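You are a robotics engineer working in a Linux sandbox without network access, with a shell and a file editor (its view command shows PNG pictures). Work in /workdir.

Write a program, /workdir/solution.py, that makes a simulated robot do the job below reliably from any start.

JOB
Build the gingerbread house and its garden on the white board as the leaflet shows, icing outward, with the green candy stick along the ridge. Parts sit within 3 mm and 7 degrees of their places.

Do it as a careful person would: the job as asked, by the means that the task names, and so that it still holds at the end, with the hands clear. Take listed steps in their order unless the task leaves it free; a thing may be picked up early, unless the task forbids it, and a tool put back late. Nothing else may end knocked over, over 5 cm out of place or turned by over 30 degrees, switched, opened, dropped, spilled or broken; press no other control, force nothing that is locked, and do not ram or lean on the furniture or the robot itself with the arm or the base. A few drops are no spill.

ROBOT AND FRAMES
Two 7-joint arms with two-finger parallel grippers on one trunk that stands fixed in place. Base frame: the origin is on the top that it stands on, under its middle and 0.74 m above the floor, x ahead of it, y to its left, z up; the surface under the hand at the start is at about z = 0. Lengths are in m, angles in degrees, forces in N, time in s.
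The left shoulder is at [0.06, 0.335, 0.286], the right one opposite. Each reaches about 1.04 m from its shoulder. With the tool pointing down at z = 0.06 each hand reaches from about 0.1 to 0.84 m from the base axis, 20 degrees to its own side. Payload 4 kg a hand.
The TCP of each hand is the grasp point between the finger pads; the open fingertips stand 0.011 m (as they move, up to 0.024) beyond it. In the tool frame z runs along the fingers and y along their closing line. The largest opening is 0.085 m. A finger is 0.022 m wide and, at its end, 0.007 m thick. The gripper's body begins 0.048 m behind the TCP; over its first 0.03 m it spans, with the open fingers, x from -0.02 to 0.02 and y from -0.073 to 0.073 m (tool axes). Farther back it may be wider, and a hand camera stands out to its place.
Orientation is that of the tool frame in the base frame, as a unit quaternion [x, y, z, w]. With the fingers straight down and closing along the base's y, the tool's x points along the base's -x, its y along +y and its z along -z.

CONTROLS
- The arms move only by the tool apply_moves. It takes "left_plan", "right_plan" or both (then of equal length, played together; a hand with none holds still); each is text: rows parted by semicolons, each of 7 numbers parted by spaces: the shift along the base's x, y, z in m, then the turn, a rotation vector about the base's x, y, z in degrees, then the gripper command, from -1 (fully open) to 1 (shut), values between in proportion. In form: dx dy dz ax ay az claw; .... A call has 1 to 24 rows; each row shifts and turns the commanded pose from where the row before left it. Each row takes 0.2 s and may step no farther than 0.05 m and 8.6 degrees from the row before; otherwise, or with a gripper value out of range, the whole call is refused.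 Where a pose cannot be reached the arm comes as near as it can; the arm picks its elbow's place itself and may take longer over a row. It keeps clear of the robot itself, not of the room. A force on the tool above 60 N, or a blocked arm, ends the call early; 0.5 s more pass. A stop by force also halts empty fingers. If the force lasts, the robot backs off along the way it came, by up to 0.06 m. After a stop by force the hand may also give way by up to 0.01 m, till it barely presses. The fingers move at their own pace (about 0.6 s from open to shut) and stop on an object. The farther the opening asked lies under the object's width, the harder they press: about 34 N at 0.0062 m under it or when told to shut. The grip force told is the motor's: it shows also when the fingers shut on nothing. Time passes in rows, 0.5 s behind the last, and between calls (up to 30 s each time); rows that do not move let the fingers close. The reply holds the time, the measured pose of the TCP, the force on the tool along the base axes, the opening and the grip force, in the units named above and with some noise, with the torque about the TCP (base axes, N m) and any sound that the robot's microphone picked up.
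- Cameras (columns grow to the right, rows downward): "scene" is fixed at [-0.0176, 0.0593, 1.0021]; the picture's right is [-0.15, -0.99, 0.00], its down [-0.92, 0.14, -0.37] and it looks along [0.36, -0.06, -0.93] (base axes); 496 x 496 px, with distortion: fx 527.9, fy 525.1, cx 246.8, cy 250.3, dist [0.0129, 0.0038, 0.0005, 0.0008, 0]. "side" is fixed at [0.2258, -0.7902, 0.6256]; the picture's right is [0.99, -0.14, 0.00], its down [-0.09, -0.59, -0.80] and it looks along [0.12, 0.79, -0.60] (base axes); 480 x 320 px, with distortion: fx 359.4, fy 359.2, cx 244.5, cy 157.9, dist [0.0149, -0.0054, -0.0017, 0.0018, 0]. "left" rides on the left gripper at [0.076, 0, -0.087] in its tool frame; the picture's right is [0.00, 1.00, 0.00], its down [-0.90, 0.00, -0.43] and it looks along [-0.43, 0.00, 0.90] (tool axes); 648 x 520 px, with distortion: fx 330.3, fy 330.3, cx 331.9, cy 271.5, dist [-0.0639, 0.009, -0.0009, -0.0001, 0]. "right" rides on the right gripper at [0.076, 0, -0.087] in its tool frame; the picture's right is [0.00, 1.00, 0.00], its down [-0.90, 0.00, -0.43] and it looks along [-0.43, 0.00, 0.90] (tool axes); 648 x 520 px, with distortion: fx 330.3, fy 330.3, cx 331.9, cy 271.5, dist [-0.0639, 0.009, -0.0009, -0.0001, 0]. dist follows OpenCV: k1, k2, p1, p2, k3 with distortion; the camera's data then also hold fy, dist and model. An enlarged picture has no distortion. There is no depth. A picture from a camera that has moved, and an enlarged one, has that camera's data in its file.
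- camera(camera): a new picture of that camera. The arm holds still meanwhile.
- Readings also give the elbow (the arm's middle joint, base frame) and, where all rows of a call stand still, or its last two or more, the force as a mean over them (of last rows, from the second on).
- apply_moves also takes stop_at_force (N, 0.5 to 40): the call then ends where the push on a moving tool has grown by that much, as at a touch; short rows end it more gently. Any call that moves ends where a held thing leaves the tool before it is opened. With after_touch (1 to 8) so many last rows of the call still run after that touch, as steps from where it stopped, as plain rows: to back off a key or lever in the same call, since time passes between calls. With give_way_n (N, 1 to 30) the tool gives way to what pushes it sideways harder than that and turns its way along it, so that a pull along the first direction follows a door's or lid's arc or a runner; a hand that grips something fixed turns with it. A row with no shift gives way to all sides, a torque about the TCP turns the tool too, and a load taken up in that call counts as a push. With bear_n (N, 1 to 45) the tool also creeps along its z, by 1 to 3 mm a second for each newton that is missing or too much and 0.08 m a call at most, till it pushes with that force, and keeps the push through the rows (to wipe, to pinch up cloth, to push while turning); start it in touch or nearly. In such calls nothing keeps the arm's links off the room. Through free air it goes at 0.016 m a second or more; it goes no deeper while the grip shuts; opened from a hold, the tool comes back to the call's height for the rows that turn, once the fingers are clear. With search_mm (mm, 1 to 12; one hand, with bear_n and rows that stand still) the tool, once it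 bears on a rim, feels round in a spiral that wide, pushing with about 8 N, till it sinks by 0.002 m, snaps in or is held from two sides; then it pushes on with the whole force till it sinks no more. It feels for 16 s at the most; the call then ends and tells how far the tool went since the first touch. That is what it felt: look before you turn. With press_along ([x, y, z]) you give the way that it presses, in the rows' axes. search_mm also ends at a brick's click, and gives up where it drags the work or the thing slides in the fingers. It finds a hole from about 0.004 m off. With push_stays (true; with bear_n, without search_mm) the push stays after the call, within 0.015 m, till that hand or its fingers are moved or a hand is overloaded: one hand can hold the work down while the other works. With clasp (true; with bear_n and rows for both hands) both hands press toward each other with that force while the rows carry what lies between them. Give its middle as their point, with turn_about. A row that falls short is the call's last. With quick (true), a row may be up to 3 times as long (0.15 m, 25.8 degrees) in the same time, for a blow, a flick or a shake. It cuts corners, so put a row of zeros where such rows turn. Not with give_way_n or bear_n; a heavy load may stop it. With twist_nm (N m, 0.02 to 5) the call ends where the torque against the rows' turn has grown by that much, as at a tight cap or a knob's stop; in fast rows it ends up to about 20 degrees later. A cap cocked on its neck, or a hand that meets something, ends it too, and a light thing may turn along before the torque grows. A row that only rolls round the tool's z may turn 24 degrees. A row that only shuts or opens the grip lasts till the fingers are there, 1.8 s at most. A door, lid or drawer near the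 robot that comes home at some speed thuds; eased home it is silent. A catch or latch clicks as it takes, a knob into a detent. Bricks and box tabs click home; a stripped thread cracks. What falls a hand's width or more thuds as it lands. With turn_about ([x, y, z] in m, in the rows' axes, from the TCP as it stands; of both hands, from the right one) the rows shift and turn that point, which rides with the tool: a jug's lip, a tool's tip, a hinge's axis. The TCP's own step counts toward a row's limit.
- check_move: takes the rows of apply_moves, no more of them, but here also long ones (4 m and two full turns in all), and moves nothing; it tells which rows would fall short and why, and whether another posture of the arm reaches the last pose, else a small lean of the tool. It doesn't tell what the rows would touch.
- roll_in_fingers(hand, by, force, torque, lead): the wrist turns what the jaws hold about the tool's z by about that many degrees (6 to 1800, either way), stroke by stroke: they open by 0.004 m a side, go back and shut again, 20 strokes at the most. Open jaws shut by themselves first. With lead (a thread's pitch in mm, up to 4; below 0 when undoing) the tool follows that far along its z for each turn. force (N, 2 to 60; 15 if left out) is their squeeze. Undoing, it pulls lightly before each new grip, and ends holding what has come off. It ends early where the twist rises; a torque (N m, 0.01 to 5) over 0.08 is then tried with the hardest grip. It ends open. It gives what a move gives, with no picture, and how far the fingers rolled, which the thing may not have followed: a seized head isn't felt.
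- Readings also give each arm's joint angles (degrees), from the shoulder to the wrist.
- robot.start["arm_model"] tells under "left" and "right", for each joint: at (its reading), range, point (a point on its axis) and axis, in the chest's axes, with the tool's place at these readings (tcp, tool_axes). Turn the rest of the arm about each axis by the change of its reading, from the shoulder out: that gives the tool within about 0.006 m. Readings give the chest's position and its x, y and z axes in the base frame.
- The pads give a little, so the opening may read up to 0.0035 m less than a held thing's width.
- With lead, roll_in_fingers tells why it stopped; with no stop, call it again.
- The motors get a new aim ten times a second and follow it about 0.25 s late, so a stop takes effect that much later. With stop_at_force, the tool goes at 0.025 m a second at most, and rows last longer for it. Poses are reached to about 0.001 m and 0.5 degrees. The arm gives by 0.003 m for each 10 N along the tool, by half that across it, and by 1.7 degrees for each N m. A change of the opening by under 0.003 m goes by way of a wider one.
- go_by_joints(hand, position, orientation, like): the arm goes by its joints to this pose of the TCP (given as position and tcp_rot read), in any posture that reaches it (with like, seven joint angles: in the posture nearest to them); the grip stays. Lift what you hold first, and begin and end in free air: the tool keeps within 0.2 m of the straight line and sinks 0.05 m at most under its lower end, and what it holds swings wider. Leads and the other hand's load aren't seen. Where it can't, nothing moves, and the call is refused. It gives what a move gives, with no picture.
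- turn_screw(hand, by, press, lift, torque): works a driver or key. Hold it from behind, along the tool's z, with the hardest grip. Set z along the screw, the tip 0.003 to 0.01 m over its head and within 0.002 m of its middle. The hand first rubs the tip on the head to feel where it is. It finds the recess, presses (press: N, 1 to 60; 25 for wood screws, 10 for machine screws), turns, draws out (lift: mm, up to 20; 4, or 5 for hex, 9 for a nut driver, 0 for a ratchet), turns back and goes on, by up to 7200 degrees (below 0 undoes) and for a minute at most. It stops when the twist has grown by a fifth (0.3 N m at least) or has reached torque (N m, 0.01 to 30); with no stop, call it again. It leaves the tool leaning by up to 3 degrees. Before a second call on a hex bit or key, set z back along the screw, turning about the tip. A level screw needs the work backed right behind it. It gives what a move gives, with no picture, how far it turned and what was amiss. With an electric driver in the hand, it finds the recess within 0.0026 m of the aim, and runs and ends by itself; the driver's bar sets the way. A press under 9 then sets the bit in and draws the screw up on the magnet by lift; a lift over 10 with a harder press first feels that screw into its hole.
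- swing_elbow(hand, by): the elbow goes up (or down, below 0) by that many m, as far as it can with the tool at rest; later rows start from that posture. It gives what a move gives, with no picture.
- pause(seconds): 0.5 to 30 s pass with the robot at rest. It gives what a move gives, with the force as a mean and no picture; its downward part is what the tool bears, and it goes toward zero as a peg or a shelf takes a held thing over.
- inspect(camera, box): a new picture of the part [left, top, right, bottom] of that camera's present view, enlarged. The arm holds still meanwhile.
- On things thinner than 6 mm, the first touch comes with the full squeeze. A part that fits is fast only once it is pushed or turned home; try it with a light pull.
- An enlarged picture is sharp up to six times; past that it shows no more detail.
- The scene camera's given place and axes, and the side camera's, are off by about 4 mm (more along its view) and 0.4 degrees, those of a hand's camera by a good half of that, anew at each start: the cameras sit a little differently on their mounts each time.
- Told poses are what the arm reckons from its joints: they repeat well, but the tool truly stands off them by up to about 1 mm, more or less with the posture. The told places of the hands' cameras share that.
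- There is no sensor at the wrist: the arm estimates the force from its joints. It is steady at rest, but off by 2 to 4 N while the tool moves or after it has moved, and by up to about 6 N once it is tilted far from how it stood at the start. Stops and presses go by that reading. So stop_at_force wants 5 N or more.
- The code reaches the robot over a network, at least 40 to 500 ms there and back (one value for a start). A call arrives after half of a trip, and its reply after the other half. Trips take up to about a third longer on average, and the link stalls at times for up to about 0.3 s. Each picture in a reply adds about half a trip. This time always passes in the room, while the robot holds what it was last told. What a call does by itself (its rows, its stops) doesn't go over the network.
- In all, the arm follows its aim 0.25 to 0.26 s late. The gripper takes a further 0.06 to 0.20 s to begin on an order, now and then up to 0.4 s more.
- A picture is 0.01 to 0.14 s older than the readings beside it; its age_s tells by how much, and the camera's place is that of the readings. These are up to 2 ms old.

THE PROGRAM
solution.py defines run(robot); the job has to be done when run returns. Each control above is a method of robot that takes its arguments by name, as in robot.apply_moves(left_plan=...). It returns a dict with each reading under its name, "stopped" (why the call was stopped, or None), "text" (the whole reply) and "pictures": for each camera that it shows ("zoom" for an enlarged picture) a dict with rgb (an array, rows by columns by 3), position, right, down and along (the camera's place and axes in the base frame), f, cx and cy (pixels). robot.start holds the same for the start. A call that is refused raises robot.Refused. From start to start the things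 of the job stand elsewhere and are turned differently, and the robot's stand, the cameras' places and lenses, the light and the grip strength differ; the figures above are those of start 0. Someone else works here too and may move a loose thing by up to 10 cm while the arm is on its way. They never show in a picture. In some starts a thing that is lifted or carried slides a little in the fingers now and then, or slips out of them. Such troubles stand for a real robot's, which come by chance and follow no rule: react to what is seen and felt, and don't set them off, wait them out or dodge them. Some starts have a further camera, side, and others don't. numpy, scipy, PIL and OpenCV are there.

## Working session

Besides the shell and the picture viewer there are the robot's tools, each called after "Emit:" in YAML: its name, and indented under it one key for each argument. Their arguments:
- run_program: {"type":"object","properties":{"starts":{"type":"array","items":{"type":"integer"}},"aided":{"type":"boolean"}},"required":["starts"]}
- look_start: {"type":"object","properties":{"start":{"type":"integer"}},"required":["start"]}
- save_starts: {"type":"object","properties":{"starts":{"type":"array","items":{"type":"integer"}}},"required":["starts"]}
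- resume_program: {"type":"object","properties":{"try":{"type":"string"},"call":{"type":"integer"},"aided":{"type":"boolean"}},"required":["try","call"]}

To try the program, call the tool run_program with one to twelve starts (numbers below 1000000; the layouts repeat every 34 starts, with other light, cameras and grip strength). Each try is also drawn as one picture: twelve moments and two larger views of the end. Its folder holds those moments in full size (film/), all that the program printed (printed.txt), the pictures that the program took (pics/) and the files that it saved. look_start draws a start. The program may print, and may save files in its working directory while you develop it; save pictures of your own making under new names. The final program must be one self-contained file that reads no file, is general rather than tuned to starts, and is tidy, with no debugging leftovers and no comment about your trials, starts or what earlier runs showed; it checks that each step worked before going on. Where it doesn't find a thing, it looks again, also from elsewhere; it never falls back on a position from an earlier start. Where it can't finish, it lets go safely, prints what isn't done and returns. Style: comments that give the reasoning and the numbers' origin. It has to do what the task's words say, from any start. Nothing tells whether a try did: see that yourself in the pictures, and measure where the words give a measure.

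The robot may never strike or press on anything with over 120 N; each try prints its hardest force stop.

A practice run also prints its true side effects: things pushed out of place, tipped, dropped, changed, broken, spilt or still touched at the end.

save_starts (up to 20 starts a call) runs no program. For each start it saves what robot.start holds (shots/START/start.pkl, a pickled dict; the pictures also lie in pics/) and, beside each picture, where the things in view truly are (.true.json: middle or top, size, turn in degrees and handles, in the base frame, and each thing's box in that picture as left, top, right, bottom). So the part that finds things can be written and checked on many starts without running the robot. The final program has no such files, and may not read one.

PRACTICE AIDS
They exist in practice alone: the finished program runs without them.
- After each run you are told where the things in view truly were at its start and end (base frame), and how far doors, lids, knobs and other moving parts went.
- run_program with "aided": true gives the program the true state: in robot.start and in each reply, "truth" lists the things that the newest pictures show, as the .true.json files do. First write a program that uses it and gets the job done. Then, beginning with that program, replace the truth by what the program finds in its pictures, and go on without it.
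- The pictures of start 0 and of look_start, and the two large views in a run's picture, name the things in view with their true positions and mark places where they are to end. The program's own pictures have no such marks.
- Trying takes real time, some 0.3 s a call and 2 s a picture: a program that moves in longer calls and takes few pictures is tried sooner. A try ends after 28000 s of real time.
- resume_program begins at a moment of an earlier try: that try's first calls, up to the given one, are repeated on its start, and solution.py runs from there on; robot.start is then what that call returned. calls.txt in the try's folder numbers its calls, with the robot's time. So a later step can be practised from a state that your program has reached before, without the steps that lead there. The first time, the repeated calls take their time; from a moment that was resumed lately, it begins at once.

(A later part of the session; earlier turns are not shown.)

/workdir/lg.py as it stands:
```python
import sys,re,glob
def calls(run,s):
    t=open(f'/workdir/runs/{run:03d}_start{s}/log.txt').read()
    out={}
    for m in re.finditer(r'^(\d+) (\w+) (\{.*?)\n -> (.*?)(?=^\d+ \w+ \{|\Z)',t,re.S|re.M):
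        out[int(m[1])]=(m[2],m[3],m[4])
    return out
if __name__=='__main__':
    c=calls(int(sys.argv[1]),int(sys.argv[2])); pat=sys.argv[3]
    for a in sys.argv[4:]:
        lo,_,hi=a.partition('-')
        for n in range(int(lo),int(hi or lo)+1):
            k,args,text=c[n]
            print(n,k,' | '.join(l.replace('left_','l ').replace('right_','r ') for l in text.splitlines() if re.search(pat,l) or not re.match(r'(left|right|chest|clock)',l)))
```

```bash
cd /workdir; sed -n 254,330p src/h_plan.py; cat runs/023_start101/out.txt | cut -c1-200
```

```text
                if (fine[k] and solids.gaps(frames, fixed)[0] > 25
                        and taker.gaps(np.array([takes[k], backs[k]]), obstacles, second.width).min() > HANDS_APART):
                    offer = Stop("offer", giver, grasp, poses[k], 0, gives[k], gives[k])
                    take = Stop("take", taker, second, poses[k], costs[k], backs[k], takes[k])
                    found += [(cost, [offer] + stops) for cost, stops in joined([take], plans)]
                    break
            if len(found) == 3:
                break
        return found

    def plans(self, part, seat):
        """Ever longer plans that bring the part to the seat, as lists with the cheapest first."""
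        choices = GRASPS[part.kind]
        if part.base in self.arms:
            arm, held = part.base, Grasp(inv(part.local), part.base.held_width, 0)
            starts, first = [Stop("hold", arm, held, part.T, 0, arm.q, arm.q)], [held]
        else:
            starts = self.picks(part, part.T, choices, part.seat)
            first = list({stop.grasp: None for stop in starts})
        if not starts:
            return
        yield joined(starts, self.placings(part, seat, seat.poses, first))
        ends = self.placings(part, seat, seat.poses, choices)
        yield joined(starts, self.regrasps(part, ends, first))
        ends += self.regrasps(part, ends, choices)
        best = {(s.arm, s.grasp): None for s in sorted(starts, key=lambda s: s.cost + s.grasp.cost)}
        yield joined(starts, [plan for arm, grasp in list(best)[:6] for plan in self.handovers(part, arm, grasp, ends)])
        yield joined(starts, self.regrasps(part, ends, first))

    def passable(self, part, stops):
        """Whether there are free ways from each stop to the next."""
        postures, offer = {arm: arm.q for arm in self.arms}, None
        for stop in stops:
            arm, other = stop.arm, self.other(stop.arm)
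            boxes = self.furniture(part) + other.boxes(offer.after if offer else other.parked)
            try:
                if stop.task == "take":
                    self.route(arm, postures[arm], stop.before, stop.grasp.opening(True), None, boxes + part.boxes(stop.T))
                elif stop.task != "hold":
                    self.route(arm, postures[arm], stop.before, stop.grasp.width, Thing(part.kind, inv(stop.grasp.T)), boxes)
            except Failed:
                return False
            postures, offer = {arm: stop.after, other: other.parked}, stop if stop.task == "offer" else None
        return True

    def choose(self, parts, seat):
        """The best plan for filling the seat with one of these parts: its cost, the part and the stops.

        A longer plan is only looked for while the shorter ones are awkward.
        """
        options, searches = [], [(part, self.plans(part, seat)) for part in parts]
        for limit in (4, 7, 10, np.inf):
            options += [(cost, part, stops) for part, search in searches for cost, stops in next(search, [])[:5]]
            options.sort(key=lambda option: option[0])
            while options and options[0][0] < limit:
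                if self.passable(*options[0][1:]):
                    return options[0]
                options.pop(0)
        raise Failed("no arm can take it to its place")

    def order(self, seats):
        """The seats of one step, each with the parts to choose from.

        Of two like parts, the first one can be in the way of the second, so all four ways are tried.
        """
        pairs = [(seat, [part for part in self.parts if part.kind == seat.kind]) for seat in seats]
        if len(pairs[0][1]) != 2 or any(part.done or part.lost for part in pairs[0][1]) or len(seats) < 2:
            return pairs
        options = []
        for two_seats, parts in itertools.product(*(itertools.permutations(two) for two in (seats[:2], pairs[0][1]))):
            before = parts[0].local, parts[0].base
            try:
                cost = self.choose(parts[:1], two_seats[0])[0]
                parts[0].local, parts[0].base = two_seats[0].poses[0], self.things["board"]
                options.append((cost + self.choose(parts[1:], two_seats[1])[0], two_seats, parts))
            except Failed:
                pass
   8    23 f0 found board 3.0 [288.  -5.] 177
   8    23 f0 found large rack 2.77 [309. 226.] -95
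   8    23 f0 found small rack 2.77 [ 332. -215.] -92
   8    23 f0 found leaflet 1.21 [484. -61.] -90
   9    23 f2 large rack [(0.7), (0.66)]
  10    23 f4 small rack [(0.92), (0.48)]
  17    41 f5 calibrated right [ 0.35 -0.54 -0.07 -0.22 -0.18 -0.08] [0.98 1.  ]
  27    63 f6 calibrated left [ 1.53  0.72  1.09 -0.17  0.31  0.23] [0.98 1.  ]
  32    74 f7 lollipop [   0. -127.   13.] 0.3 [-0.96 -0.22  0.15] [-0.8 -0.8 -0.2 -0.6 -0.3  1.3] [  0.97 248.41]
  32    74 f7 plan left wall 1.2 [('leave', 'right', 'left wall')] 6.6 [ 0.  0. -1.] [ 0.  0. 40.]
  38    91 f8   refit large rack 0.99 465 [-2.4 -1.1  0.2 -0.1 -0.   0.5]
  38    91 f9   refit wall 0.88 277 [ 0.1  0.   0.  -0.1 -0.  -0.1]
  40    96 f9  at [ 0.4 -0.3 -0.3 -0.2 -0.  -0. ]
  41    97 f9  grip 6.6 6.8 3.1
  46   108 f10   refit board 1.0 1190 [-1.6  0.1 -0.  -0.  -0.3  0.3]
  46   108 f11   refit wall 0.95 184 [ 0.2 -0.1  1.3 -0.  -0.7  0. ]
  46   108 f11  held 0.95 1.5 0.7 False
  49   113 f11   line [-0.4 -0.4  0.2 -0.1  0.1  0.3]
  50   114 f11  in 3.7 [-0.   0.  -3.7 -0.  -0.1  0.3]
  51   116 f11 !! left wall: it didn't go in
  55   121 f12   fingers [  0.91 173.68]
  55   121 f13   refit wall 1.0 704 [ 1.4 -0.5  1.9  0.5  0.1 -0. ]
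  55   121 f14   refit wall 1.0 694 [ 0.  -0.3  0.1  0.3  0.   0. ]
  55   121 f15   refit wall 0.99 704 [-0.  -0.2 -0.   0.2 -0.   0. ]
  55   121 f15  measured [ 1.3 -0.5  1.9  1.   0.   0. ]
  55   121 f15 plan left wall 0.2 [('leave', 'right', 'left wall')] 6.8 [-0.    0.02 -1.  ] [ 1.  0. 42.]
  58   126 f16   refit board 1.0 966 [-0.2 -0.2  0.   0.  -0.1 -0. ]
  58   126 f17   refit wall 1.0 194 [-1.2 -0.   0.2 -0.  -0.5  0. ]
  58   126 f17  held 1.0 0.8 0.5 False
  61   130 f17   line [-0.2  0.1 -0.8 -0.4  0.  -0.3]
  62   132 f17  in -0.1 [ 0.2 -0.1  0.1  0.   0.1  0.1]
  63   132 f18   refit wall 0.99 188 [-0.8  0.  -0.3 -0.  -0.3 -0.1]
  63   132 f18  held 0.99 0.6 0.3 False
  66   136 f19   refit board 1.0 1195 [ 0.4 -0.1 -0.1  0.  -0.   0. ]
  66   136 f20   refit wall 1.0 282 [ 0.1 -0.5 -0.   0.  -0.1 -0. ]
  66   136 f20  verify 1 [ 0.  -0.5 -0.   0.  -0.1 -0. ]
  66   136 f20  verify 1 [ 0.  -0.5 -0.   0.  -0.1 -0. ]
  66   136 f20 plan right wall 1.2 [('leave', 'right', 'right wall')] 6.6 [ 0.  0. -1.] [26.  0. 40.]
  71   145 f21   refit large rack 0.99 701 [-0.1 -0.5 -0.8 -0.1  0.1 -0.1]
  71   145 f22   refit wall 0.74 277 [-0.  -0.1  0.  -0.2 -0.  -0.1]
  73   150 f22  at [ 0.5 -0.4 -0.4  0.1  0.1 -0.1]
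  74   151 f22  grip 6.6 6.8 4.1
  78   156 f23   refit board 1.0 811 [-0.1 -1.7 -0.8 -0.3  0.3  0.1]
  78   156 f24   refit wall 1.0 175 [-0.2 -0.1  0.2 -0.  -0.3 -0. ]
  78   156 f24  held 1.0 0.1 0.3 False
  81   161 f24   line [-0.3 -0.   0.1  0.1 -0.  -0. ]
  82   162 f24  in 1.0 [ 0.3 -0.1 -1.  -0.3  0.4 -0. ]
  83   162 f25   refit wall 0.99 178 [-0.1 -0.  -0.1  0.  -0.3  0. ]
  83   162 f25  held 0.99 0.3 0.3 False
  86   166 f26   refit board 1.0 869 [-0.1 -0.  -0.  -0.2  0.1 -0. ]
  86   166 f27   refit wall 0.96 276 [ 0.1  0.1  0.  -0.  -0.1  0.1]
  86   166 f27  verify 1 [ 0.   0.1  0.  -0.  -0.1  0.1]
  86   166 f27  verify 1 [ 0.   0.1  0.  -0.  -0.1  0.1]
  86   166 f27 plan window gable 0.5 [('leave', 'right', 'window gable')] 6.6 [ 0.  0. -1.] [ 0.  0. 76.]
  90   171 f28   refit large rack 0.99 865 [-0.4 -0.3 -0.3 -0.1  0.1 -0. ]
  90   171 f29   refit window gable 0.81 252 [ 0.5 -0.8  0.  -0.4  0.   0.7]
  92   176 f29  at [ 0.2 -0.1 -0.4 -0.  -0.1  0.1]
  93   177 f29  grip 6.6 6.8 4.2
  98   187 f30   refit board 0.99 1101 [ 1.7  0.7  0.3 -0.1 -0.3 -0.1]
  98   187 f31   refit window gable 1.0 120 [ 0.2 -0.1  4.   0.  -0.7 -0.1]
  98   187 f31  held 1.0 4.2 0.7 True
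  98   187 f31 !! window gable: it has slid in the fingers
 103   195 f32   fingers [  0.81 158.74]
 103   195 f33   refit window gable 1.0 634 [ 0.8  0.2  4.8 -0.2 -0.2 -0.1]
 103   195 f34   refit window gable 1.0 639 [ 0.   0.1  0.1 -0.1  0.  -0. ]
 103   195 f35   refit window gable 0.99 632 [-0.2 -0.1 -0.1  0.  -0.2  0. ]
 103   195 f35  measured [ 0.9  0.1  4.7 -0.3 -0.4 -0.1]
 103   195 f35 plan window gable 0.3 [('leave', 'right', 'window gable')] 6.8 [-0.01 -0.   -1.  ] [ 1.  0. 80.]
 107   204 f36   refit board 1.0 1106 [ 0.1 -0.3 -0.2 -0.  -0.1 -0. ]
 107   204 f37   refit window gable 1.0 120 [-0.7 -0.1 -0.   0.1 -0.3 -0. ]
 107   204 f37  held 1.0 0.2 0.3 False
 110   208 f37   line [-0.2  0.3 -0.3  0.3  0.1 -0.2]
 111   212 f37  in 0.5 [ 0.2 -0.8 -0.5 -0.1  0.1 -0.3]
 112   212 f38   refit window gable 1.0 127 [-0.2 -0.  -1.2  0.1  0.1 -0. ]
 112   212 f38  held 1.0 1.2 0.1 False
 115   216 f39   refit board 1.0 1080 [-0.2  0.1  0.1  0.   0.2  0.1]
 115   216 f40   refit window gable 0.92 162 [-0.3  0.3  0.   0.2 -0.   0.1]
 115   216 f40  verify 1 [-0.3  0.1  0.   0.2 -0.   0.1]
 115   216 f40  verify 1 [-0.3  0.1  0.   0.2 -0.   0.1]
 115   216 f40 plan door gable 0.5 [('leave', 'right', 'door gable')] 6.6 [ 0.  0. -1.] [ 0.  0. 76.]
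 119   223 f41   refit large rack 1.0 1072 [ 0.  -0.  -0.1 -0.   0.1 -0.1]
 119   223 f42   refit door gable 0.86 252 [ 0.4  0.4  0.   0.2  0.  -0.5]
 121   228 f42  at [ 0.3 -0.4 -1.3 -0.3  0.4  0.3]
 122   229 f42  grip 6.6 6.8 5.0
 126   236 f43   refit board 1.0 1027 [-2.6  0.9  0.9  0.4  0.5 -0. ]
 126   236 f44   refit door gable 1.0 119 [ 0.3 -0.1 -1.   0.1 -0.3 -0.1]
 126   236 f44  held 1.0 1.2 0.3 False
 129   241 f44   line [-0.4  0.3 -0.4 -0.1  0.4 -0.2]
 130   244 f44  in 0.2 [-0.4 -0.  -0.2 -0.2 -0.1  0.2]
 131   244 f45   refit door gable 1.0 124 [ 0.4  0.  -0.5 -0.  -0.1 -0. ]
 131   244 f45  held 1.0 0.8 0.1 False
 134   248 f46   refit board 1.0 913 [ 0.1  0.1 -0.4 -0.2  0.2  0. ]
 134   248 f47   refit door gable 1.0 155 [ 0.  -0.4  0.  -0.1  0.  -0.2]
 134   248 f47  verify 1 [ 0.1 -0.3  0.  -0.1  0.  -0.2]
 134   248 f47  verify 1 [ 0.1 -0.3  0.  -0.1  0.  -0.2]
 134   248 f47 plan door 2.0 [('leave', 'left', 'door')] 32 [ 0.    0.34 -0.94] [ 0. -6. 20.]
 143   274 f48   refit small rack 1.0 524 [ 3.4  1.5 -0.4  0.3  0.  -0.2]
 143   274 f49   refit door 0.73 103 [ 0.   0.2 -0.   1.   0.  -0. ]
 145   279 f49  at [ 0.3  0.4  0.2 -0.1  0.1  0.2]
 148   283 f49  grip 32 30.4 11.4
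 154   300 f50   refit board 0.99 1080 [ 3.9 -1.7 -0.1 -0.1 -0.2 -0.2]
 154   300 f51   refit door 0.49 44 [-4.4 -0.2  0.3  0.4 -9.1  0.7]
 154   300 f51  held 0.49 0.6 9.2 True
 154   300 f51 !! door: it has slid in the fingers
 158   304 f52   fingers [  0.91 146.45]
 158   304 f53   refit door 0.82 167 [ 3.6  1.   3.3 -1.7  2.4 -0.4]
 158   304 f54   refit door 0.81 166 [ 0.   0.1 -0.   0.   0.1  0.3]
 158   304 f55   refit door 0.84 171 [-0.4  0.1  0.4 -0.3 -0.8 -1.3]
 158   304 f55  measured [ 2.7  0.9  3.9 -1.9  1.7 -1.4]
 158   304 f55 plan door 1.2 [('leave', 'left', 'door')] 30.4 [ 0.03  0.37 -0.93] [ 1. -5. 24.]
 161   310 f56   refit board 0.99 1097 [-0.   0.1 -0.  -0.1 -0.1 -0. ]
 161   310 f57   refit door 1.0 42 [ 0.1 -1.9  0.1  3.6  1.1  2.1]
 161   310 f57  held 1.0 0.6 4.3 True
 161   310 f57 !! door: it has slid in the fingers
 165   314 f58   fingers [  0.98 147.05]
 165   314 f59   refit door 0.84 160 [ 0.5 -0.3 -0.5  0.8  1.1  1.9]
 165   314 f60   refit door 0.86 157 [-0.1 -0.1  0.1  0.6  0.   1.2]
 165   314 f61   refit door 0.85 163 [-0.4  0.4  0.6 -0.6 -0.7 -0.5]
 165   314 f61  measured [-0.1 -0.1  0.3  0.7  0.4  2.6]
 165   314 f61 plan door 1.0 [('leave', 'left', 'door')] 30.4 [ 0.02  0.38 -0.93] [ 1. -5. 24.]
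 168   320 f62   refit board 0.99 1094 [-0.  -0.1  0.1  0.   0.   0. ]
 168   320 f63   refit door 1.0 45 [-0.1 -0.7  0.2  1.1  0.8 -0.5]
 168   320 f63  held 1.0 0.7 1.5 False
 171   324 f63   line [-0.3 -0.2 -0.7 -0.3 -0.   0. ]
 172   326 f63  in 0.2 [ 0.6  0.5 -0.1  0.3  0.2 -0. ]
 173   326 f64   refit door 0.73 40 [-0.9  0.  -0.  -0.2 -0.6 -1. ]
 173   326 f64  held 0.73 0.6 1.2 True
 174   329 f64 !! door: it didn't go in
 178   332 f65   fingers [  0.98 135.09]
 178   332 f66   refit door 0.86 165 [-0.6 -0.   0.   0.3 -0.9  0.9]
 178   332 f67   refit door 0.9 163 [-0.1 -0.3  0.2  0.8 -0.   1.1]
 178   332 f68   refit door 0.87 174 [ 0.   0.9 -0.2 -1.6 -0.4 -2.7]
 178   332 f68  measured [-0.4  0.5 -0.  -0.6 -1.4 -0.7]
 178   332 f68 plan door 0.8 [('leave', 'left', 'door')] 30.4 [ 0.03  0.36 -0.93] [ 1. -5. 24.]
 181   338 f69   refit board 0.99 1099 [-0.2 -0.2  0.2 -0.  -0.  -0. ]
 181   338 f70   refit door 0.95 44 [ 0.2 -1.8 -0.1  3.2  1.2  0.8]
 181   338 f70  held 0.95 0.5 3.5 True
 181   338 f70 !! door: it has slid in the fingers
 185   342 f71   fingers [  0.98 161.19]
 185   342 f72   refit door 0.87 167 [ 0.4 -0.2 -0.4  0.5  0.8  1.1]
 185   342 f73   refit door 0.88 169 [-0.  -0.   0.   0.2  0.   0.3]
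 185   342 f74   refit door 0.86 178 [-0.3  0.3  0.2 -0.5 -0.6 -1.7]
 185   342 f74  measured [ 0.   0.1 -0.1  0.2  0.2 -0.3]
 185   342 f74 plan door 0.9 [('leave', 'left', 'door')] 30.4 [ 0.03  0.36 -0.93] [ 1. -5. 24.]
 188   348 f75   refit board 0.99 1095 [ 0.  -0.1  0.1 -0.  -0.   0. ]
 188   348 f76   refit door 0.92 45 [ 0.6 -1.8 -2.   3.   4.5 -0.4]
 188   348 f76  held 0.92 2.6 5.4 True
 188   348 f76 !! door: it has slid in the fingers
 192   353 f77   fingers [  0.99 145.56]
 192   353 f78   refit door 0.84 178 [ 2.3 -0.2 -0.9  0.5  4.2  0.8]
 192   353 f79   refit door 0.83 178 [-0.  -0.   0.   0.2  0.   0.2]
 192   353 f80   refit door 0.85 183 [-0.6  0.   0.5 -0.1 -0.9 -0.7]
 192   353 f80  measured [ 0.7 -0.1  0.1  0.6  3.4  0.3]
 192   353 f80 plan door 1.1 [('leave', 'left', 'door')] 30.4 [ 0.02  0.41 -0.91] [ 1. -5. 24.]
 195   359 f81   refit board 0.98 1108 [ 0.1 -0.1 -0.1  0.   0.1 -0. ]
 195   359 f82   refit door 0.96 46 [ 0.3 -1.8 -0.9  3.3  2.3  0.2]
 195   359 f82  held 0.96 1.2 4.0 True
 195   359 f82 !! door: it has slid in the fingers
 195   359 f82 real 589 cpu 34
```

```bash
cd /workdir; for s in 102 103; do echo == $s; grep -v "refit\|fingers \[" runs/023_start$s/out.txt | cut -c1-170; done
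```

```text
== 102
   8    23 f0 found board 3.0 [402.  50.] 89
   8    23 f0 found large rack 2.96 [384. 281.] -89
   8    23 f0 found small rack 2.95 [ 310. -208.] -99
   8    23 f0 found leaflet 1.33 [540. -92.] -85
   9    23 f2 large rack [(0.83), (0.6)]
  10    23 f4 small rack [(0.94), (0.5)]
  17    42 f5 calibrated right [ 0.47  0.03 -1.36  0.3   0.24 -0.01] [0.99 1.  ]
  27    66 f6 calibrated left [1.07 1.51 0.62 0.13 0.31 0.03] [0.99 0.98]
  32    76 f7 lollipop [ 321. -387.   13.] 0.3 [-0.88 -0.45  0.12] [ 0.4 -0.4 -0.1  0.5 -2.2  3.3] [  1.   251.93]
  32    76 f7 plan left wall 1.4 [('leave', 'right', 'left wall')] 6.6 [-0.26  0.   -0.97] [24.  0. 40.]
  39    96 f9  at [-0.4  0.  -1.1 -0.1 -0.  -0.3]
  40    98 f9  grip 6.6 6.7 4.1
  44   105 f11  held 1.0 0.4 0.3 False
  47   109 f11   line [ 0.9  0.4 -0.3 -0.1 -0.2  0. ]
  48   111 f11  in 0.5 [-0.5 -0.9 -0.5 -0.2  0.4  0. ]
  49   111 f12  held 1.0 0.7 0.3 False
  52   115 f14  verify 1 [ 0.  -0.2  0.   0.   0.2 -0. ]
  52   115 f14  verify 1 [ 0.  -0.2  0.   0.   0.2 -0. ]
  52   115 f14 plan right wall 0.4 [('leave', 'right', 'right wall')] 6.6 [ 0.  0. -1.] [ 0.  0. 40.]
  58   126 f16  at [ 0.7  1.2 -0.2 -0.1 -0.3  0. ]
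  59   127 f16  grip 6.6 6.7 5.7
  64   136 f18  held 1.0 1.2 0.6 False
  67   140 f18   line [0.  0.5 0.2 0.1 0.2 0. ]
  68   142 f18  in 1.6 [-0.2  0.1 -1.6 -0.2 -0.2  0. ]
  69   142 f19  held 1.0 1.0 0.1 False
  72   146 f21  verify 1 [-0.   0.6  0.  -0.  -0.1 -0.1]
  72   146 f21  verify 1 [-0.   0.6  0.  -0.  -0.1 -0.1]
  72   146 f21 plan window gable 0.5 [('leave', 'left', 'window gable')] 6.6 [ 0.  0. -1.] [ 0.  0. 76.]
  81   169 f23  at [ 0.4 -0.4  0.4  0.1  0.5 -0.2]
  82   170 f23  grip 6.6 5.2 36.8
  86   176 f25  held 0.46 0.7 1.0 True
  86   176 f25 !! window gable: it has slid in the fingers
  90   180 f29  measured [ 1.  -0.5 -2.4 -0.1 -0.4 -0.3]
  90   180 f29 plan window gable 0.2 [('leave', 'left', 'window gable')] 5.2 [-0. -0. -1.] [ 1.  1. 73.]
  93   185 f31  held 0.56 0.5 0.4 True
  93   185 f31 !! window gable: it has slid in the fingers
  97   189 f35  measured [ 0.1 -0.3 -0.  -0.3 -0.1 -0. ]
  97   189 f35 plan window gable 0.2 [('leave', 'left', 'window gable')] 5.2 [-0.01 -0.01 -1.  ] [ 1.  1. 73.]
 100   194 f37  held 0.57 0.6 0.1 True
 100   194 f37 !! window gable: it has slid in the fingers
 104   199 f41  measured [ 0.1 -0.1  0.  -0.1  0.   0.2]
 104   199 f41 plan window gable 0.2 [('leave', 'left', 'window gable')] 5.2 [-0.01 -0.01 -1.  ] [ 1.  1. 73.]
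 107   205 f43  held 0.6 0.6 0.2 True
 107   205 f43 !! window gable: it has slid in the fingers
 111   210 f47  measured [ 0.1 -0.   0.  -0.  -0.   0.1]
 111   210 f47 plan window gable 0.2 [('leave', 'left', 'window gable')] 5.2 [-0.01 -0.01 -1.  ] [ 1.  1. 73.]
 114   214 f49  held 0.56 0.5 0.2 True
 114   214 f49 !! window gable: it has slid in the fingers
 118   218 f53  measured [ 0.1 -0.1 -0.   0.1  0.1  0.1]
 118   218 f53 plan window gable 0.2 [('leave', 'left', 'window gable')] 5.2 [-0.01 -0.01 -1.  ] [ 1.  1. 73.]
 121   223 f55  held 0.62 0.5 0.4 True
 121   223 f55 !! window gable: it has slid in the fingers
 125   227 f59  measured [ 0.1  0.1 -0.  -0.1 -0.1 -0.1]
 125   227 f59 plan window gable 0.2 [('leave', 'left', 'window gable')] 5.2 [-0.01 -0.01 -1.  ] [ 1.  1. 73.]
 128   232 f61  held 0.59 0.5 0.2 True
 128   232 f61 !! window gable: it has slid in the fingers
 132   236 f65  measured [ 0.1 -0.1 -0.   0.1  0.2  0. ]
 132   236 f65 plan window gable 0.2 [('leave', 'left', 'window gable')] 5.2 [-0.   -0.01 -1.  ] [ 1.  1. 73.]
 135   241 f67  held 0.59 0.8 0.2 True
 135   241 f67 !! window gable: it has slid in the fingers
 135   241 f67 real 376 cpu 26
== 103
   8    23 f0 found board 3.0 [214. -17.] 104
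   8    23 f0 found large rack 2.74 [342. 228.] -91
   8    23 f0 found small rack 2.9 [ 307. -353.] -94
   8    23 f0 found leaflet 1.3 [ 520. -164.] -88
   9    23 f2 large rack [(0.72), (0.7)]
  10    23 f4 small rack [(0.93), (0.56)]
  17    41 f5 calibrated right [ 2.51 -0.07 -1.32 -0.11 -0.5   0.04] [1. 1.]
  27    64 f6 calibrated left [ 0.99  2.43 -0.48 -0.35 -0.09 -0.15] [1.   0.98]
  32    72 f7 lollipop [ 402. -126.   13.] 0.3 [-0.76 -0.62  0.16] [ 0.4  0.3 -0.4 -0.6  0.1  0.3] [  1.   242.35]
  32    72 f7 plan left wall 1.5 [('leave', 'left', 'left wall')] 6.6 [-0.5   0.   -0.87] [21.  0. 41.]
  39    88 f9  at [-0.5  0.2 -0.1 -0.   0.   0.4]
  40    88 f9  grip 6.6 5.5 31.5
  44    96 f11  held 0.69 0.5 0.3 True
  44    96 f11 !! left wall: it has slid in the fingers
  48   100 f15  measured [ 1.  -1.3 -0.9  1.8 -0.4 -0.4]
  48   100 f15 plan left wall 0.1 [('leave', 'left', 'left wall')] 5.5 [-0.49 -0.03 -0.87] [20. -1. 41.]
  51   104 f17  held 0.79 1.3 0.2 True
  51   104 f17 !! left wall: it has slid in the fingers
  55   108 f21  measured [ 0.  -0.5  0.6  1.   0.1 -0.3]
  55   108 f21 plan left wall 0.1 [('leave', 'left', 'left wall')] 5.5 [-0.5  -0.05 -0.87] [20. -1. 41.]
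  58   112 f23  held 0.83 1.3 0.2 False
  61   116 f23   line [ 0.1  0.  -0.5 -0.1  0.4 -0.2]
  62   118 f23  in 9.8 [-0.4  0.5 -9.8  0.1  0.1  0.2]
  63   119 f23 !! left wall: it didn't go in
  67   123 f27  measured [-0.2  0.1 -0.5  0.2 -0.3 -0.2]
  67   123 f27 plan left wall 0.1 [('leave', 'left', 'left wall')] 5.5 [-0.49 -0.05 -0.87] [20. -1. 41.]
  70   127 f29  held 0.85 1.2 0.2 False
  73   131 f29   line [-0.4 -0.1 -0.7 -0.  -0.3 -0.2]
  74   132 f29  in 10.1 [ -0.5  -0.4 -10.1  -0.   -0.4  -0.2]
  75   134 f29 !! left wall: it didn't go in
  79   137 f33  measured [ 0.2 -0.1  0.4  0.1  0.1  0. ]
  79   137 f33 plan left wall 0.1 [('leave', 'left', 'left wall')] 5.5 [-0.49 -0.05 -0.87] [20. -1. 42.]
  82   142 f35  held 0.88 1.4 0.1 False
  85   145 f35   line [-0.4 -0.5 -0.1  0.3 -0.2  0.3]
  86   147 f35  in 9.1 [-0.1  0.4 -9.1  0.1 -0.3  0.1]
  87   148 f35 !! left wall: it didn't go in
  91   151 f39  measured [-0.2  0.8 -0.8 -0.2 -0.1 -0.7]
  91   151 f39 plan left wall 0.1 [('leave', 'left', 'left wall')] 5.5 [-0.49 -0.05 -0.87] [20. -0. 41.]
  94   155 f41  held 0.83 1.1 0.2 False
  97   159 f41   line [ 0.7 -0.3 -0.5  0.1  0.   0.2]
  98   160 f41  in 9.9 [ 0.2  0.3 -9.9  0.1 -0.2  0. ]
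  99   161 f41 !! left wall: it didn't go in
 103   164 f45  measured [-0.   0.   0.   0.1 -0.1  0. ]
 103   164 f45 plan left wall 0.1 [('leave', 'left', 'left wall')] 5.5 [-0.49 -0.05 -0.87] [20. -0. 41.]
 106   168 f47  held 0.8 1.2 0.2 True
 106   168 f47 !! left wall: it has slid in the fingers
 110   172 f51  measured [ 0.  -0.3  0.1  0.  -0.2  0.3]
 110   172 f51 plan left wall 0.1 [('leave', 'left', 'left wall')] 5.5 [-0.49 -0.05 -0.87] [20. -0. 41.]
 113   177 f53  held 0.74 1.4 0.3 True
 113   177 f53 !! left wall: it has slid in the fingers
 113   177 f53 real 300 cpu 22
```

```bash
cd /workdir; for s in 105 106; do echo == $s; cat runs/023_start$s/out.txt | cut -c1-170 | head -70; done
```

```text
== 105
   8    24 f0 found board 3.0 [358. 149.] -16
   8    24 f0 found large rack 2.23 [384. 392.] -92
   8    24 f0 found small rack 2.55 [ 280. -158.] -100
   8    24 f0 found leaflet 1.37 [539.   4.] -87
   9    24 f2 large rack [(0.59), (0.43)]
  10    24 f4 small rack [(0.95), (0.46)]
  17    43 f5 calibrated right [ 1.4  -0.49  1.37 -0.08  0.01  0.18] [0.9 1. ]
  27    65 f6 calibrated left [ 2.69 -1.21 -2.32  0.03 -0.27  0.08] [0.99 0.99]
  32    74 f7 lollipop [ 94. 116.  13.] 0.3 [ 0.86 -0.49  0.15] [ 0.1 -0.1 -0.2  0.8  0.2  0.4] [  1.   242.76]
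  32    74 f7 plan left wall 1.1 [('leave', 'right', 'left wall')] 6.6 [-0.26  0.   -0.97] [-2.  0. 40.]
  38    94 f8   refit large rack 1.0 527 [-1.5 -1.6  2.4  0.   0.  -0.1]
  38    94 f9   refit wall 0.79 277 [-0.  -0.1 -0.  -0.1  0.   0. ]
  40    99 f9  at [-0.8 -0.3 -0.4 -0.3  0.2 -0.2]
  41   100 f9  grip 6.6 6.8 5.1
  45   107 f10   refit board 0.99 764 [-2.3 -0.9  1.1 -0.   0.1 -0.1]
  45   107 f11   refit wall 1.0 168 [-0.5  0.   0.5  0.   0.1  0. ]
  45   107 f11  held 1.0 0.7 0.1 False
  48   111 f11   line [-0.6  0.8  0.4  0.1 -0.3  0.1]
  49   113 f11  in 0.9 [ 0.4 -0.7 -0.9  0.1  0.4 -0. ]
  50   113 f12   refit wall 1.0 166 [-0.3  0.1  0.3  0.   0.2  0.1]
  50   113 f12  held 1.0 0.6 0.3 False
  53   116 f13   refit board 0.99 1092 [ 0.1 -0.1  0.  -0.1  0.   0. ]
  53   116 f14   refit wall 1.0 275 [-0.2 -0.1  0.  -0.   0.  -0. ]
  53   116 f14  verify 1 [-0.2 -0.1  0.  -0.   0.  -0. ]
  53   116 f14  verify 1 [-0.2 -0.1  0.  -0.   0.  -0. ]
  53   116 f14 plan right wall 1.6 [('leave', 'left', 'right wall')] 6.6 [ 0.5   0.   -0.87] [-21.   0.  41.]
  61   135 f15   refit large rack 0.97 629 [ 0.2  0.3 -2.4 -0.   0.4 -0. ]
  61   135 f16   refit wall 0.91 231 [ 0.1  0.   0.   0.   0.  -0.1]
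  63   140 f16  at [ 0.6  0.1 -0.5 -0.2  0.1 -0.1]
  64   142 f16  grip 6.6 5.7 28.3
  69   154 f17   refit board 1.0 831 [ 1.5  1.4 -1.  -0.3 -0.  -0. ]
  69   154 f18   refit wall 0.97 123 [-1.1  0.1  0.3 -0.  -0.2  0.1]
  69   154 f18  held 0.97 0.9 0.2 False
  72   158 f18   line [ 0.5  0.3  0.2 -0.1 -0.4 -0.2]
  73   160 f18  in 0.2 [-0.4  0.4 -0.2 -0.   0.2  0.1]
  74   160 f19   refit wall 0.92 124 [-1.2  0.2 -0.1 -0.  -0.4  0.1]
  74   160 f19  held 0.92 0.8 0.4 False
  77   164 f20   refit board 0.96 1175 [ 0.4 -0.1 -0.   0.1  0.  -0. ]
  77   164 f21   refit wall 0.91 320 [ 0.7  0.2  0.  -0.   0.2 -0.7]
  77   164 f21  verify 1 [ 0.7  0.2  0.  -0.   0.2 -0.7]
  77   164 f21  verify 1 [ 0.7  0.2  0.  -0.   0.2 -0.7]
  77   164 f21 plan window gable 0.5 [('leave', 'left', 'window gable')] 6.6 [ 0.  0. -1.] [ 0.  0. 76.]
  82   175 f22   refit large rack 1.0 875 [0.1 0.4 0.2 0.  0.  0. ]
  82   175 f23   refit window gable 0.86 250 [ 0.6  0.5  0.  -0.1  0.  -0.9]
  84   180 f23  at [-0.   0.   0.4 -0.1 -0.1  0.2]
  85   182 f23  grip 6.6 6.0 28.5
  88   186 f23 !! window gable: the left arm was stopped: stopped in row 8 (left hand): the held thing left the tool; the commanded pose is now the measured one
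  91   191 f23 over board 1.0 1.0 [2. 1.]
  91   191 f23 over large rack 0.76 0.39 [16.  1.]
  91   191 f23 over small rack 0.66 0.65 [2. 0.]
  91   191 f23 over leaflet 1.0 1.0 [2. 0.]
  91   191 f23 plan window gable 2.5 [('leave', 'left', 'window gable')] 6.0 [-0.  0. -1.] [-0.  0. 75.]
  94   201 f24   refit board 0.99 1099 [-0.3  0.2 -0.4  0.2  0.   0.1]
  94   201 f25   refit window gable 0.11 119 [-2.7  0.1 -0.2 -0.  -1.2  0. ]
  94   201 f25  held 0.11 0.9 1.2 True
  94   201 f25 !! window gable: it has slid in the fingers
  98   206 f26   fingers [  0.11 182.01]
  98   206 f27   refit window gable 0.07 667 [-30.5   0.3   7.1  -0.1 -22.1   0.1]
  98   206 f28   refit window gable 0.08 662 [-16.7  -0.1 -16.2   0.   -7.5   0. ]
 103   216 f29   fingers [  0.21 126.31]
 103   216 f30   refit window gable 0.2 736 [-17.9  -0.2 -11.4   0.1  -9.9  -0. ]
 103   216 f31   refit window gable 0.2 756 [-4.5 -0.  -3.6  0.1 -1.5 -0. ]
 108   226 f32   fingers [  0.77 160.51]
 108   226 f33   refit window gable 0.04 577 [-11.1  -0.1  -5.1   0.   -4.7  -0. ]
 108   226 f34   refit window gable 0.09 627 [-9.5 -0.1 -9.1  0.   0.6 -0. ]
 108   226 f35   refit window gable 0.09 616 [-0.2  0.  -0.3  0.  -0.2 -0. ]
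 108   226 f35 !! window gable: it can't be made out in the fingers
 112   230 f36   fingers [  0.86 167.6 ]
 112   230 f37   refit window gable 0.12 721 [18.2 -0.   0.4  0.  12.3 -0. ]
 112   230 f38   refit window gable 0.14 664 [14.7 -0.  -0.7  0.   9.4  0. ]
== 106
   7    18 f0 found board 3.0 [ 374. -128.] -100
   7    18 f0 found large rack 2.82 [262. 155.] -83
   7    18 f0 found small rack 3.0 [ 275. -388.] -85
   7    18 f0 found leaflet 1.38 [ 552. -194.] -87
   8    18 f2 large rack [(0.91), (0.73)]
   9    18 f4 small rack [(0.93), (0.53)]
  16    36 f5 calibrated right [-1.96  0.97  1.36 -0.14 -0.18 -0.04] [1. 1.]
  26    61 f6 calibrated left [-2.83  2.29 -3.    0.33  0.3   0.1 ] [1.   0.98]
  31    72 f7 lollipop [ 131. -193.   13.] 0.3 [-0.79  0.6   0.11] [-0.1 -0.2 -0.  -1.7 -2.1  1.8] [  1.   253.46]
  31    72 f7 plan left wall 1.3 [('leave', 'right', 'left wall')] 6.6 [ 0.  0. -1.] [26.  0. 40.]
  36    88 f8   refit large rack 0.98 426 [-0.7  0.4 -0.7 -0.  -0.1 -0.2]
  36    88 f9   refit wall 0.7 278 [ 0.  -0.1 -0.  -0.   0.  -0. ]
  38    92 f9  at [-0.5  0.5  0.7  0.1  0.1  0.4]
  39    94 f9  grip 6.6 5.8 30.9
  44   104 f10   refit board 1.0 1040 [-1.4  0.7 -0.7  0.3 -0.3 -0.2]
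  44   104 f11   refit wall 0.58 176 [-0.4  0.3  0.3  0.  -0.1  0.2]
  44   104 f11  held 0.58 0.5 0.3 True
  44   104 f11 !! left wall: it has slid in the fingers
  46   110 f11 !! left wall: the right arm was stopped: stopped in row 24 (right hand): the held thing left the tool; the commanded pose is now the measured one
  50   112 f12   fingers [  0.29 143.48]
  50   112 f13   refit wall 0.1 687 [ 5.9 -0.   0.6 -0.   0.7 -0. ]
  50   112 f14   refit wall 0.12 730 [-15.6   0.1   4.5   0.   -5.    0. ]
  54   115 f15   fingers [  0.63 152.97]
  54   115 f16   refit wall 0.14 714 [14.2  0.  -7.   0.  13.3  0. ]
  54   115 f17   refit wall 0.13 707 [-0.2  0.  -0.   0.  -0.   0. ]
  54   115 f18   refit wall 0.15 710 [0.2 0.  0.3 0.  0.1 0. ]
  58   119 f19   fingers [  0.15 151.03]
  58   119 f20   refit wall 0.09 675 [  6.4  -0.1 -10.7   0.    2.3  -0.1]
  58   119 f21   refit wall 0.17 570 [17.2  0.  -0.2 -0.  -3.  -0. ]
  58   119 f21 !! left wall: it can't be made out in the fingers
  62   123 f22   fingers [  0.45 156.58]
  62   123 f23   refit wall 0.12 722 [ 8.1  0.  -4.4  0.   5.2  0. ]
  62   123 f24   refit wall 0.14 629 [18.9 -0.1 -2.9  0.   0.1 -0. ]
  66   126 f25   fingers [  0.47 152.45]
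  66   126 f26   refit wall 0.09 643 [10.  -0.1  3.7 -0.   0.4 -0. ]
  66   126 f27   refit wall 0.1 629 [-8.6 -0.2 -7.3 -0.  -7.  -0.1]
  70   130 f28   fingers [  0.9  158.31]
  70   130 f29   refit wall 0.16 670 [-2.6  0.2 -1.1  0.  -6.5  0.1]
  70   130 f30   refit wall 0.17 670 [ 0.3  0.2 -0.2  0.   0.5  0.1]
  70   130 f31   refit wall 0.18 674 [-0.5 -0.  -0.8 -0.  -0.3 -0. ]
  70   130 f31 !! left wall: it can't be made out in the fingers
  74   133 f32   fingers [  0.56 170.87]
  74   133 f33   refit wall 0.26 706 [-2.  -0.1 -4.1  0.1 -5.2 -0. ]
  74   133 f34   refit wall 0.32 659 [-7.3  0.1 -3.3  0.  -7.3  0.1]
  78   137 f35   fingers [  0.51 154.75]
  78   137 f36   refit wall 0.15 651 [ -8.2   0.1  -0.   -0.  -11.6  -0. ]
  78   137 f37   refit wall 0.15 655 [-0.3  0.1 -0.  -0.  -0.3 -0. ]
  82   140 f38   fingers [  0.35 161.03]
  82   140 f39   refit wall 0.11 661 [18.2  0.1  0.9  0.  14.5  0.1]
  82   140 f40   refit wall 0.11 613 [ 1.5 -0.  -1.3  0.   1.2  0. ]
  82   140 f40 !! left wall: it can't be made out in the fingers
  86   143 f41   fingers [  0.42 154.68]
  86   143 f42   refit wall 0.09 674 [ 5.7  0.  -1.2 -0.  -4.9  0. ]
  86   143 f43   refit wall 0.14 636 [20.4 -0.1 -3.9 -0.   8.9 -0. ]
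  90   146 f44   fingers [  0.27 158.5 ]
  90   146 f45   refit wall 0.1 694 [ 2.3 -0.1 -5.6 -0.  -6.7 -0.1]
  90   146 f46   refit wall 0.2 528 [ 25.4  -0.1 -13.    0.    9.1  -0.1]
  94   150 f47   fingers [  0.96 151.02]
  94   150 f48   refit wall 0.15 664 [-1.9  0.2 -1.3  0.  -5.5  0.1]
  94   150 f49   refit wall 0.17 671 [ 1.4  0.2 -7.1  0.   0.8  0.1]
  94   150 f50   refit wall 0.17 670 [ 1.5  0.  -0.8 -0.   1.   0. ]
  94   150 f50 !! left wall: it can't be made out in the fingers
  98   153 f51   fingers [  0.84 175.02]
  98   153 f52   refit wall 0.15 666 [-3.5  0.2 -0.4  0.  -5.3  0.1]
  98   153 f53   refit wall 0.17 653 [0.1 0.2 0.1 0.  0.1 0.1]
  98   153 f54   refit wall 0.18 657 [ 0.2  0.  -0.1  0.   0.2  0. ]
 102   156 f55   fingers [  0.49 181.1 ]
 102   156 f56   refit wall 0.17 653 [ -7.9   0.1   0.4   0.  -11.2  -0. ]
 102   156 f57   refit wall 0.19 656 [-0.2  0.1 -0.2  0.  -0.2 -0. ]
 106   159 f58   fingers [  0.35 158.84]
```

```bash
cd /workdir; python lg.py 23 105 'left_(gripper_w|grasp)' 62-92 | cut -c1-250; echo; python lg.py 23 106 'right_(gripper_w|grasp)' 36-50 | cut -c1-250; echo;  python lg.py 23 102 'left_(gripper_w|grasp)' 78-92 | cut -c1-250
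```

```text
62 apply_moves l gripper_width: 0.0179 | l grasp_force: 0.1
63 apply_moves l gripper_width: 0.0179 | l grasp_force: 0.0
64 apply_moves l gripper_width: 0.0057 | l grasp_force: 28.3
65 apply_moves l gripper_width: 0.0057 | l grasp_force: 28.1
66 check_move every row is in reach
67 apply_moves l gripper_width: 0.0057 | l grasp_force: 28.4
68 apply_moves l gripper_width: 0.0057 | l grasp_force: 27.8
69 camera taken
70 apply_moves l gripper_width: 0.0057 | l grasp_force: 29.0
71 apply_moves l gripper_width: 0.0057 | l grasp_force: 28.6
72 apply_moves l gripper_width: 0.0057 | l grasp_force: 28.3
73 apply_moves l gripper_width: 0.0057 | l grasp_force: 27.6
74 camera taken
75 apply_moves l gripper_width: 0.0127 | l grasp_force: 0.1
76 apply_moves l gripper_width: 0.0127 | l grasp_force: 0.0
77 camera taken
78 check_move every row is in reach
79 apply_moves l gripper_width: 0.0127 | l grasp_force: 0.1
80 apply_moves l gripper_width: 0.0127 | l grasp_force: 0.0
81 apply_moves l gripper_width: 0.0179 | l grasp_force: 0.1
82 camera taken
83 apply_moves l gripper_width: 0.0179 | l grasp_force: 0.1
84 apply_moves l gripper_width: 0.0179 | l grasp_force: 0.0
85 apply_moves l gripper_width: 0.006 | l grasp_force: 28.5
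86 apply_moves l gripper_width: 0.006 | l grasp_force: 29.4
87 check_move every row is in reach
88 apply_moves l gripper_width: 0.006 | l grasp_force: 0.0 | stopped in row 8 (left hand): the held thing left the tool; the commanded pose is now the measured one
89 check_move every row is in reach
90 apply_moves l gripper_width: 0.006 | l grasp_force: 0.0
91 camera taken
92 check_move every row is in reach

36 camera taken
37 apply_moves r gripper_width: 0.018 | r grasp_force: 0.0
38 apply_moves r gripper_width: 0.018 | r grasp_force: 0.1
39 apply_moves r gripper_width: 0.0058 | r grasp_force: 30.9
40 apply_moves r gripper_width: 0.005 | r grasp_force: 30.7
41 check_move every row is in reach
42 apply_moves r gripper_width: 0.005 | r grasp_force: 31.0
43 apply_moves r gripper_width: 0.005 | r grasp_force: 31.2
44 camera taken
45 check_move every row is in reach
46 apply_moves r gripper_width: 0.0065 | r grasp_force: 0.0 | heard: thud | stopped in row 24 (right hand): the held thing left the tool; the commanded pose is now the measured one
47 check_move every row is in reach
48 apply_moves r gripper_width: 0.0065 | r grasp_force: 0.1
49 camera taken
50 inspect 3.55 times; it has an f, cx and cy of its own

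78 apply_moves l gripper_width: 0.0181 | l grasp_force: 0.0
79 camera taken
80 apply_moves l gripper_width: 0.0181 | l grasp_force: 0.0
81 apply_moves l gripper_width: 0.0181 | l grasp_force: 0.1
82 apply_moves l gripper_width: 0.0052 | l grasp_force: 36.8
83 apply_moves l gripper_width: 0.0044 | l grasp_force: 35.3
84 check_move every row is in reach
85 apply_moves l gripper_width: 0.0044 | l grasp_force: 35.0
86 camera taken
87 check_move every row is in reach
88 apply_moves l gripper_width: 0.0044 | l grasp_force: 35.1
89 camera taken
90 inspect 3.34 times; it has an f, cx and cy of its own
91 check_move every row is in reach
92 apply_moves l gripper_width: 0.0044 | l grasp_force: 35.8
```

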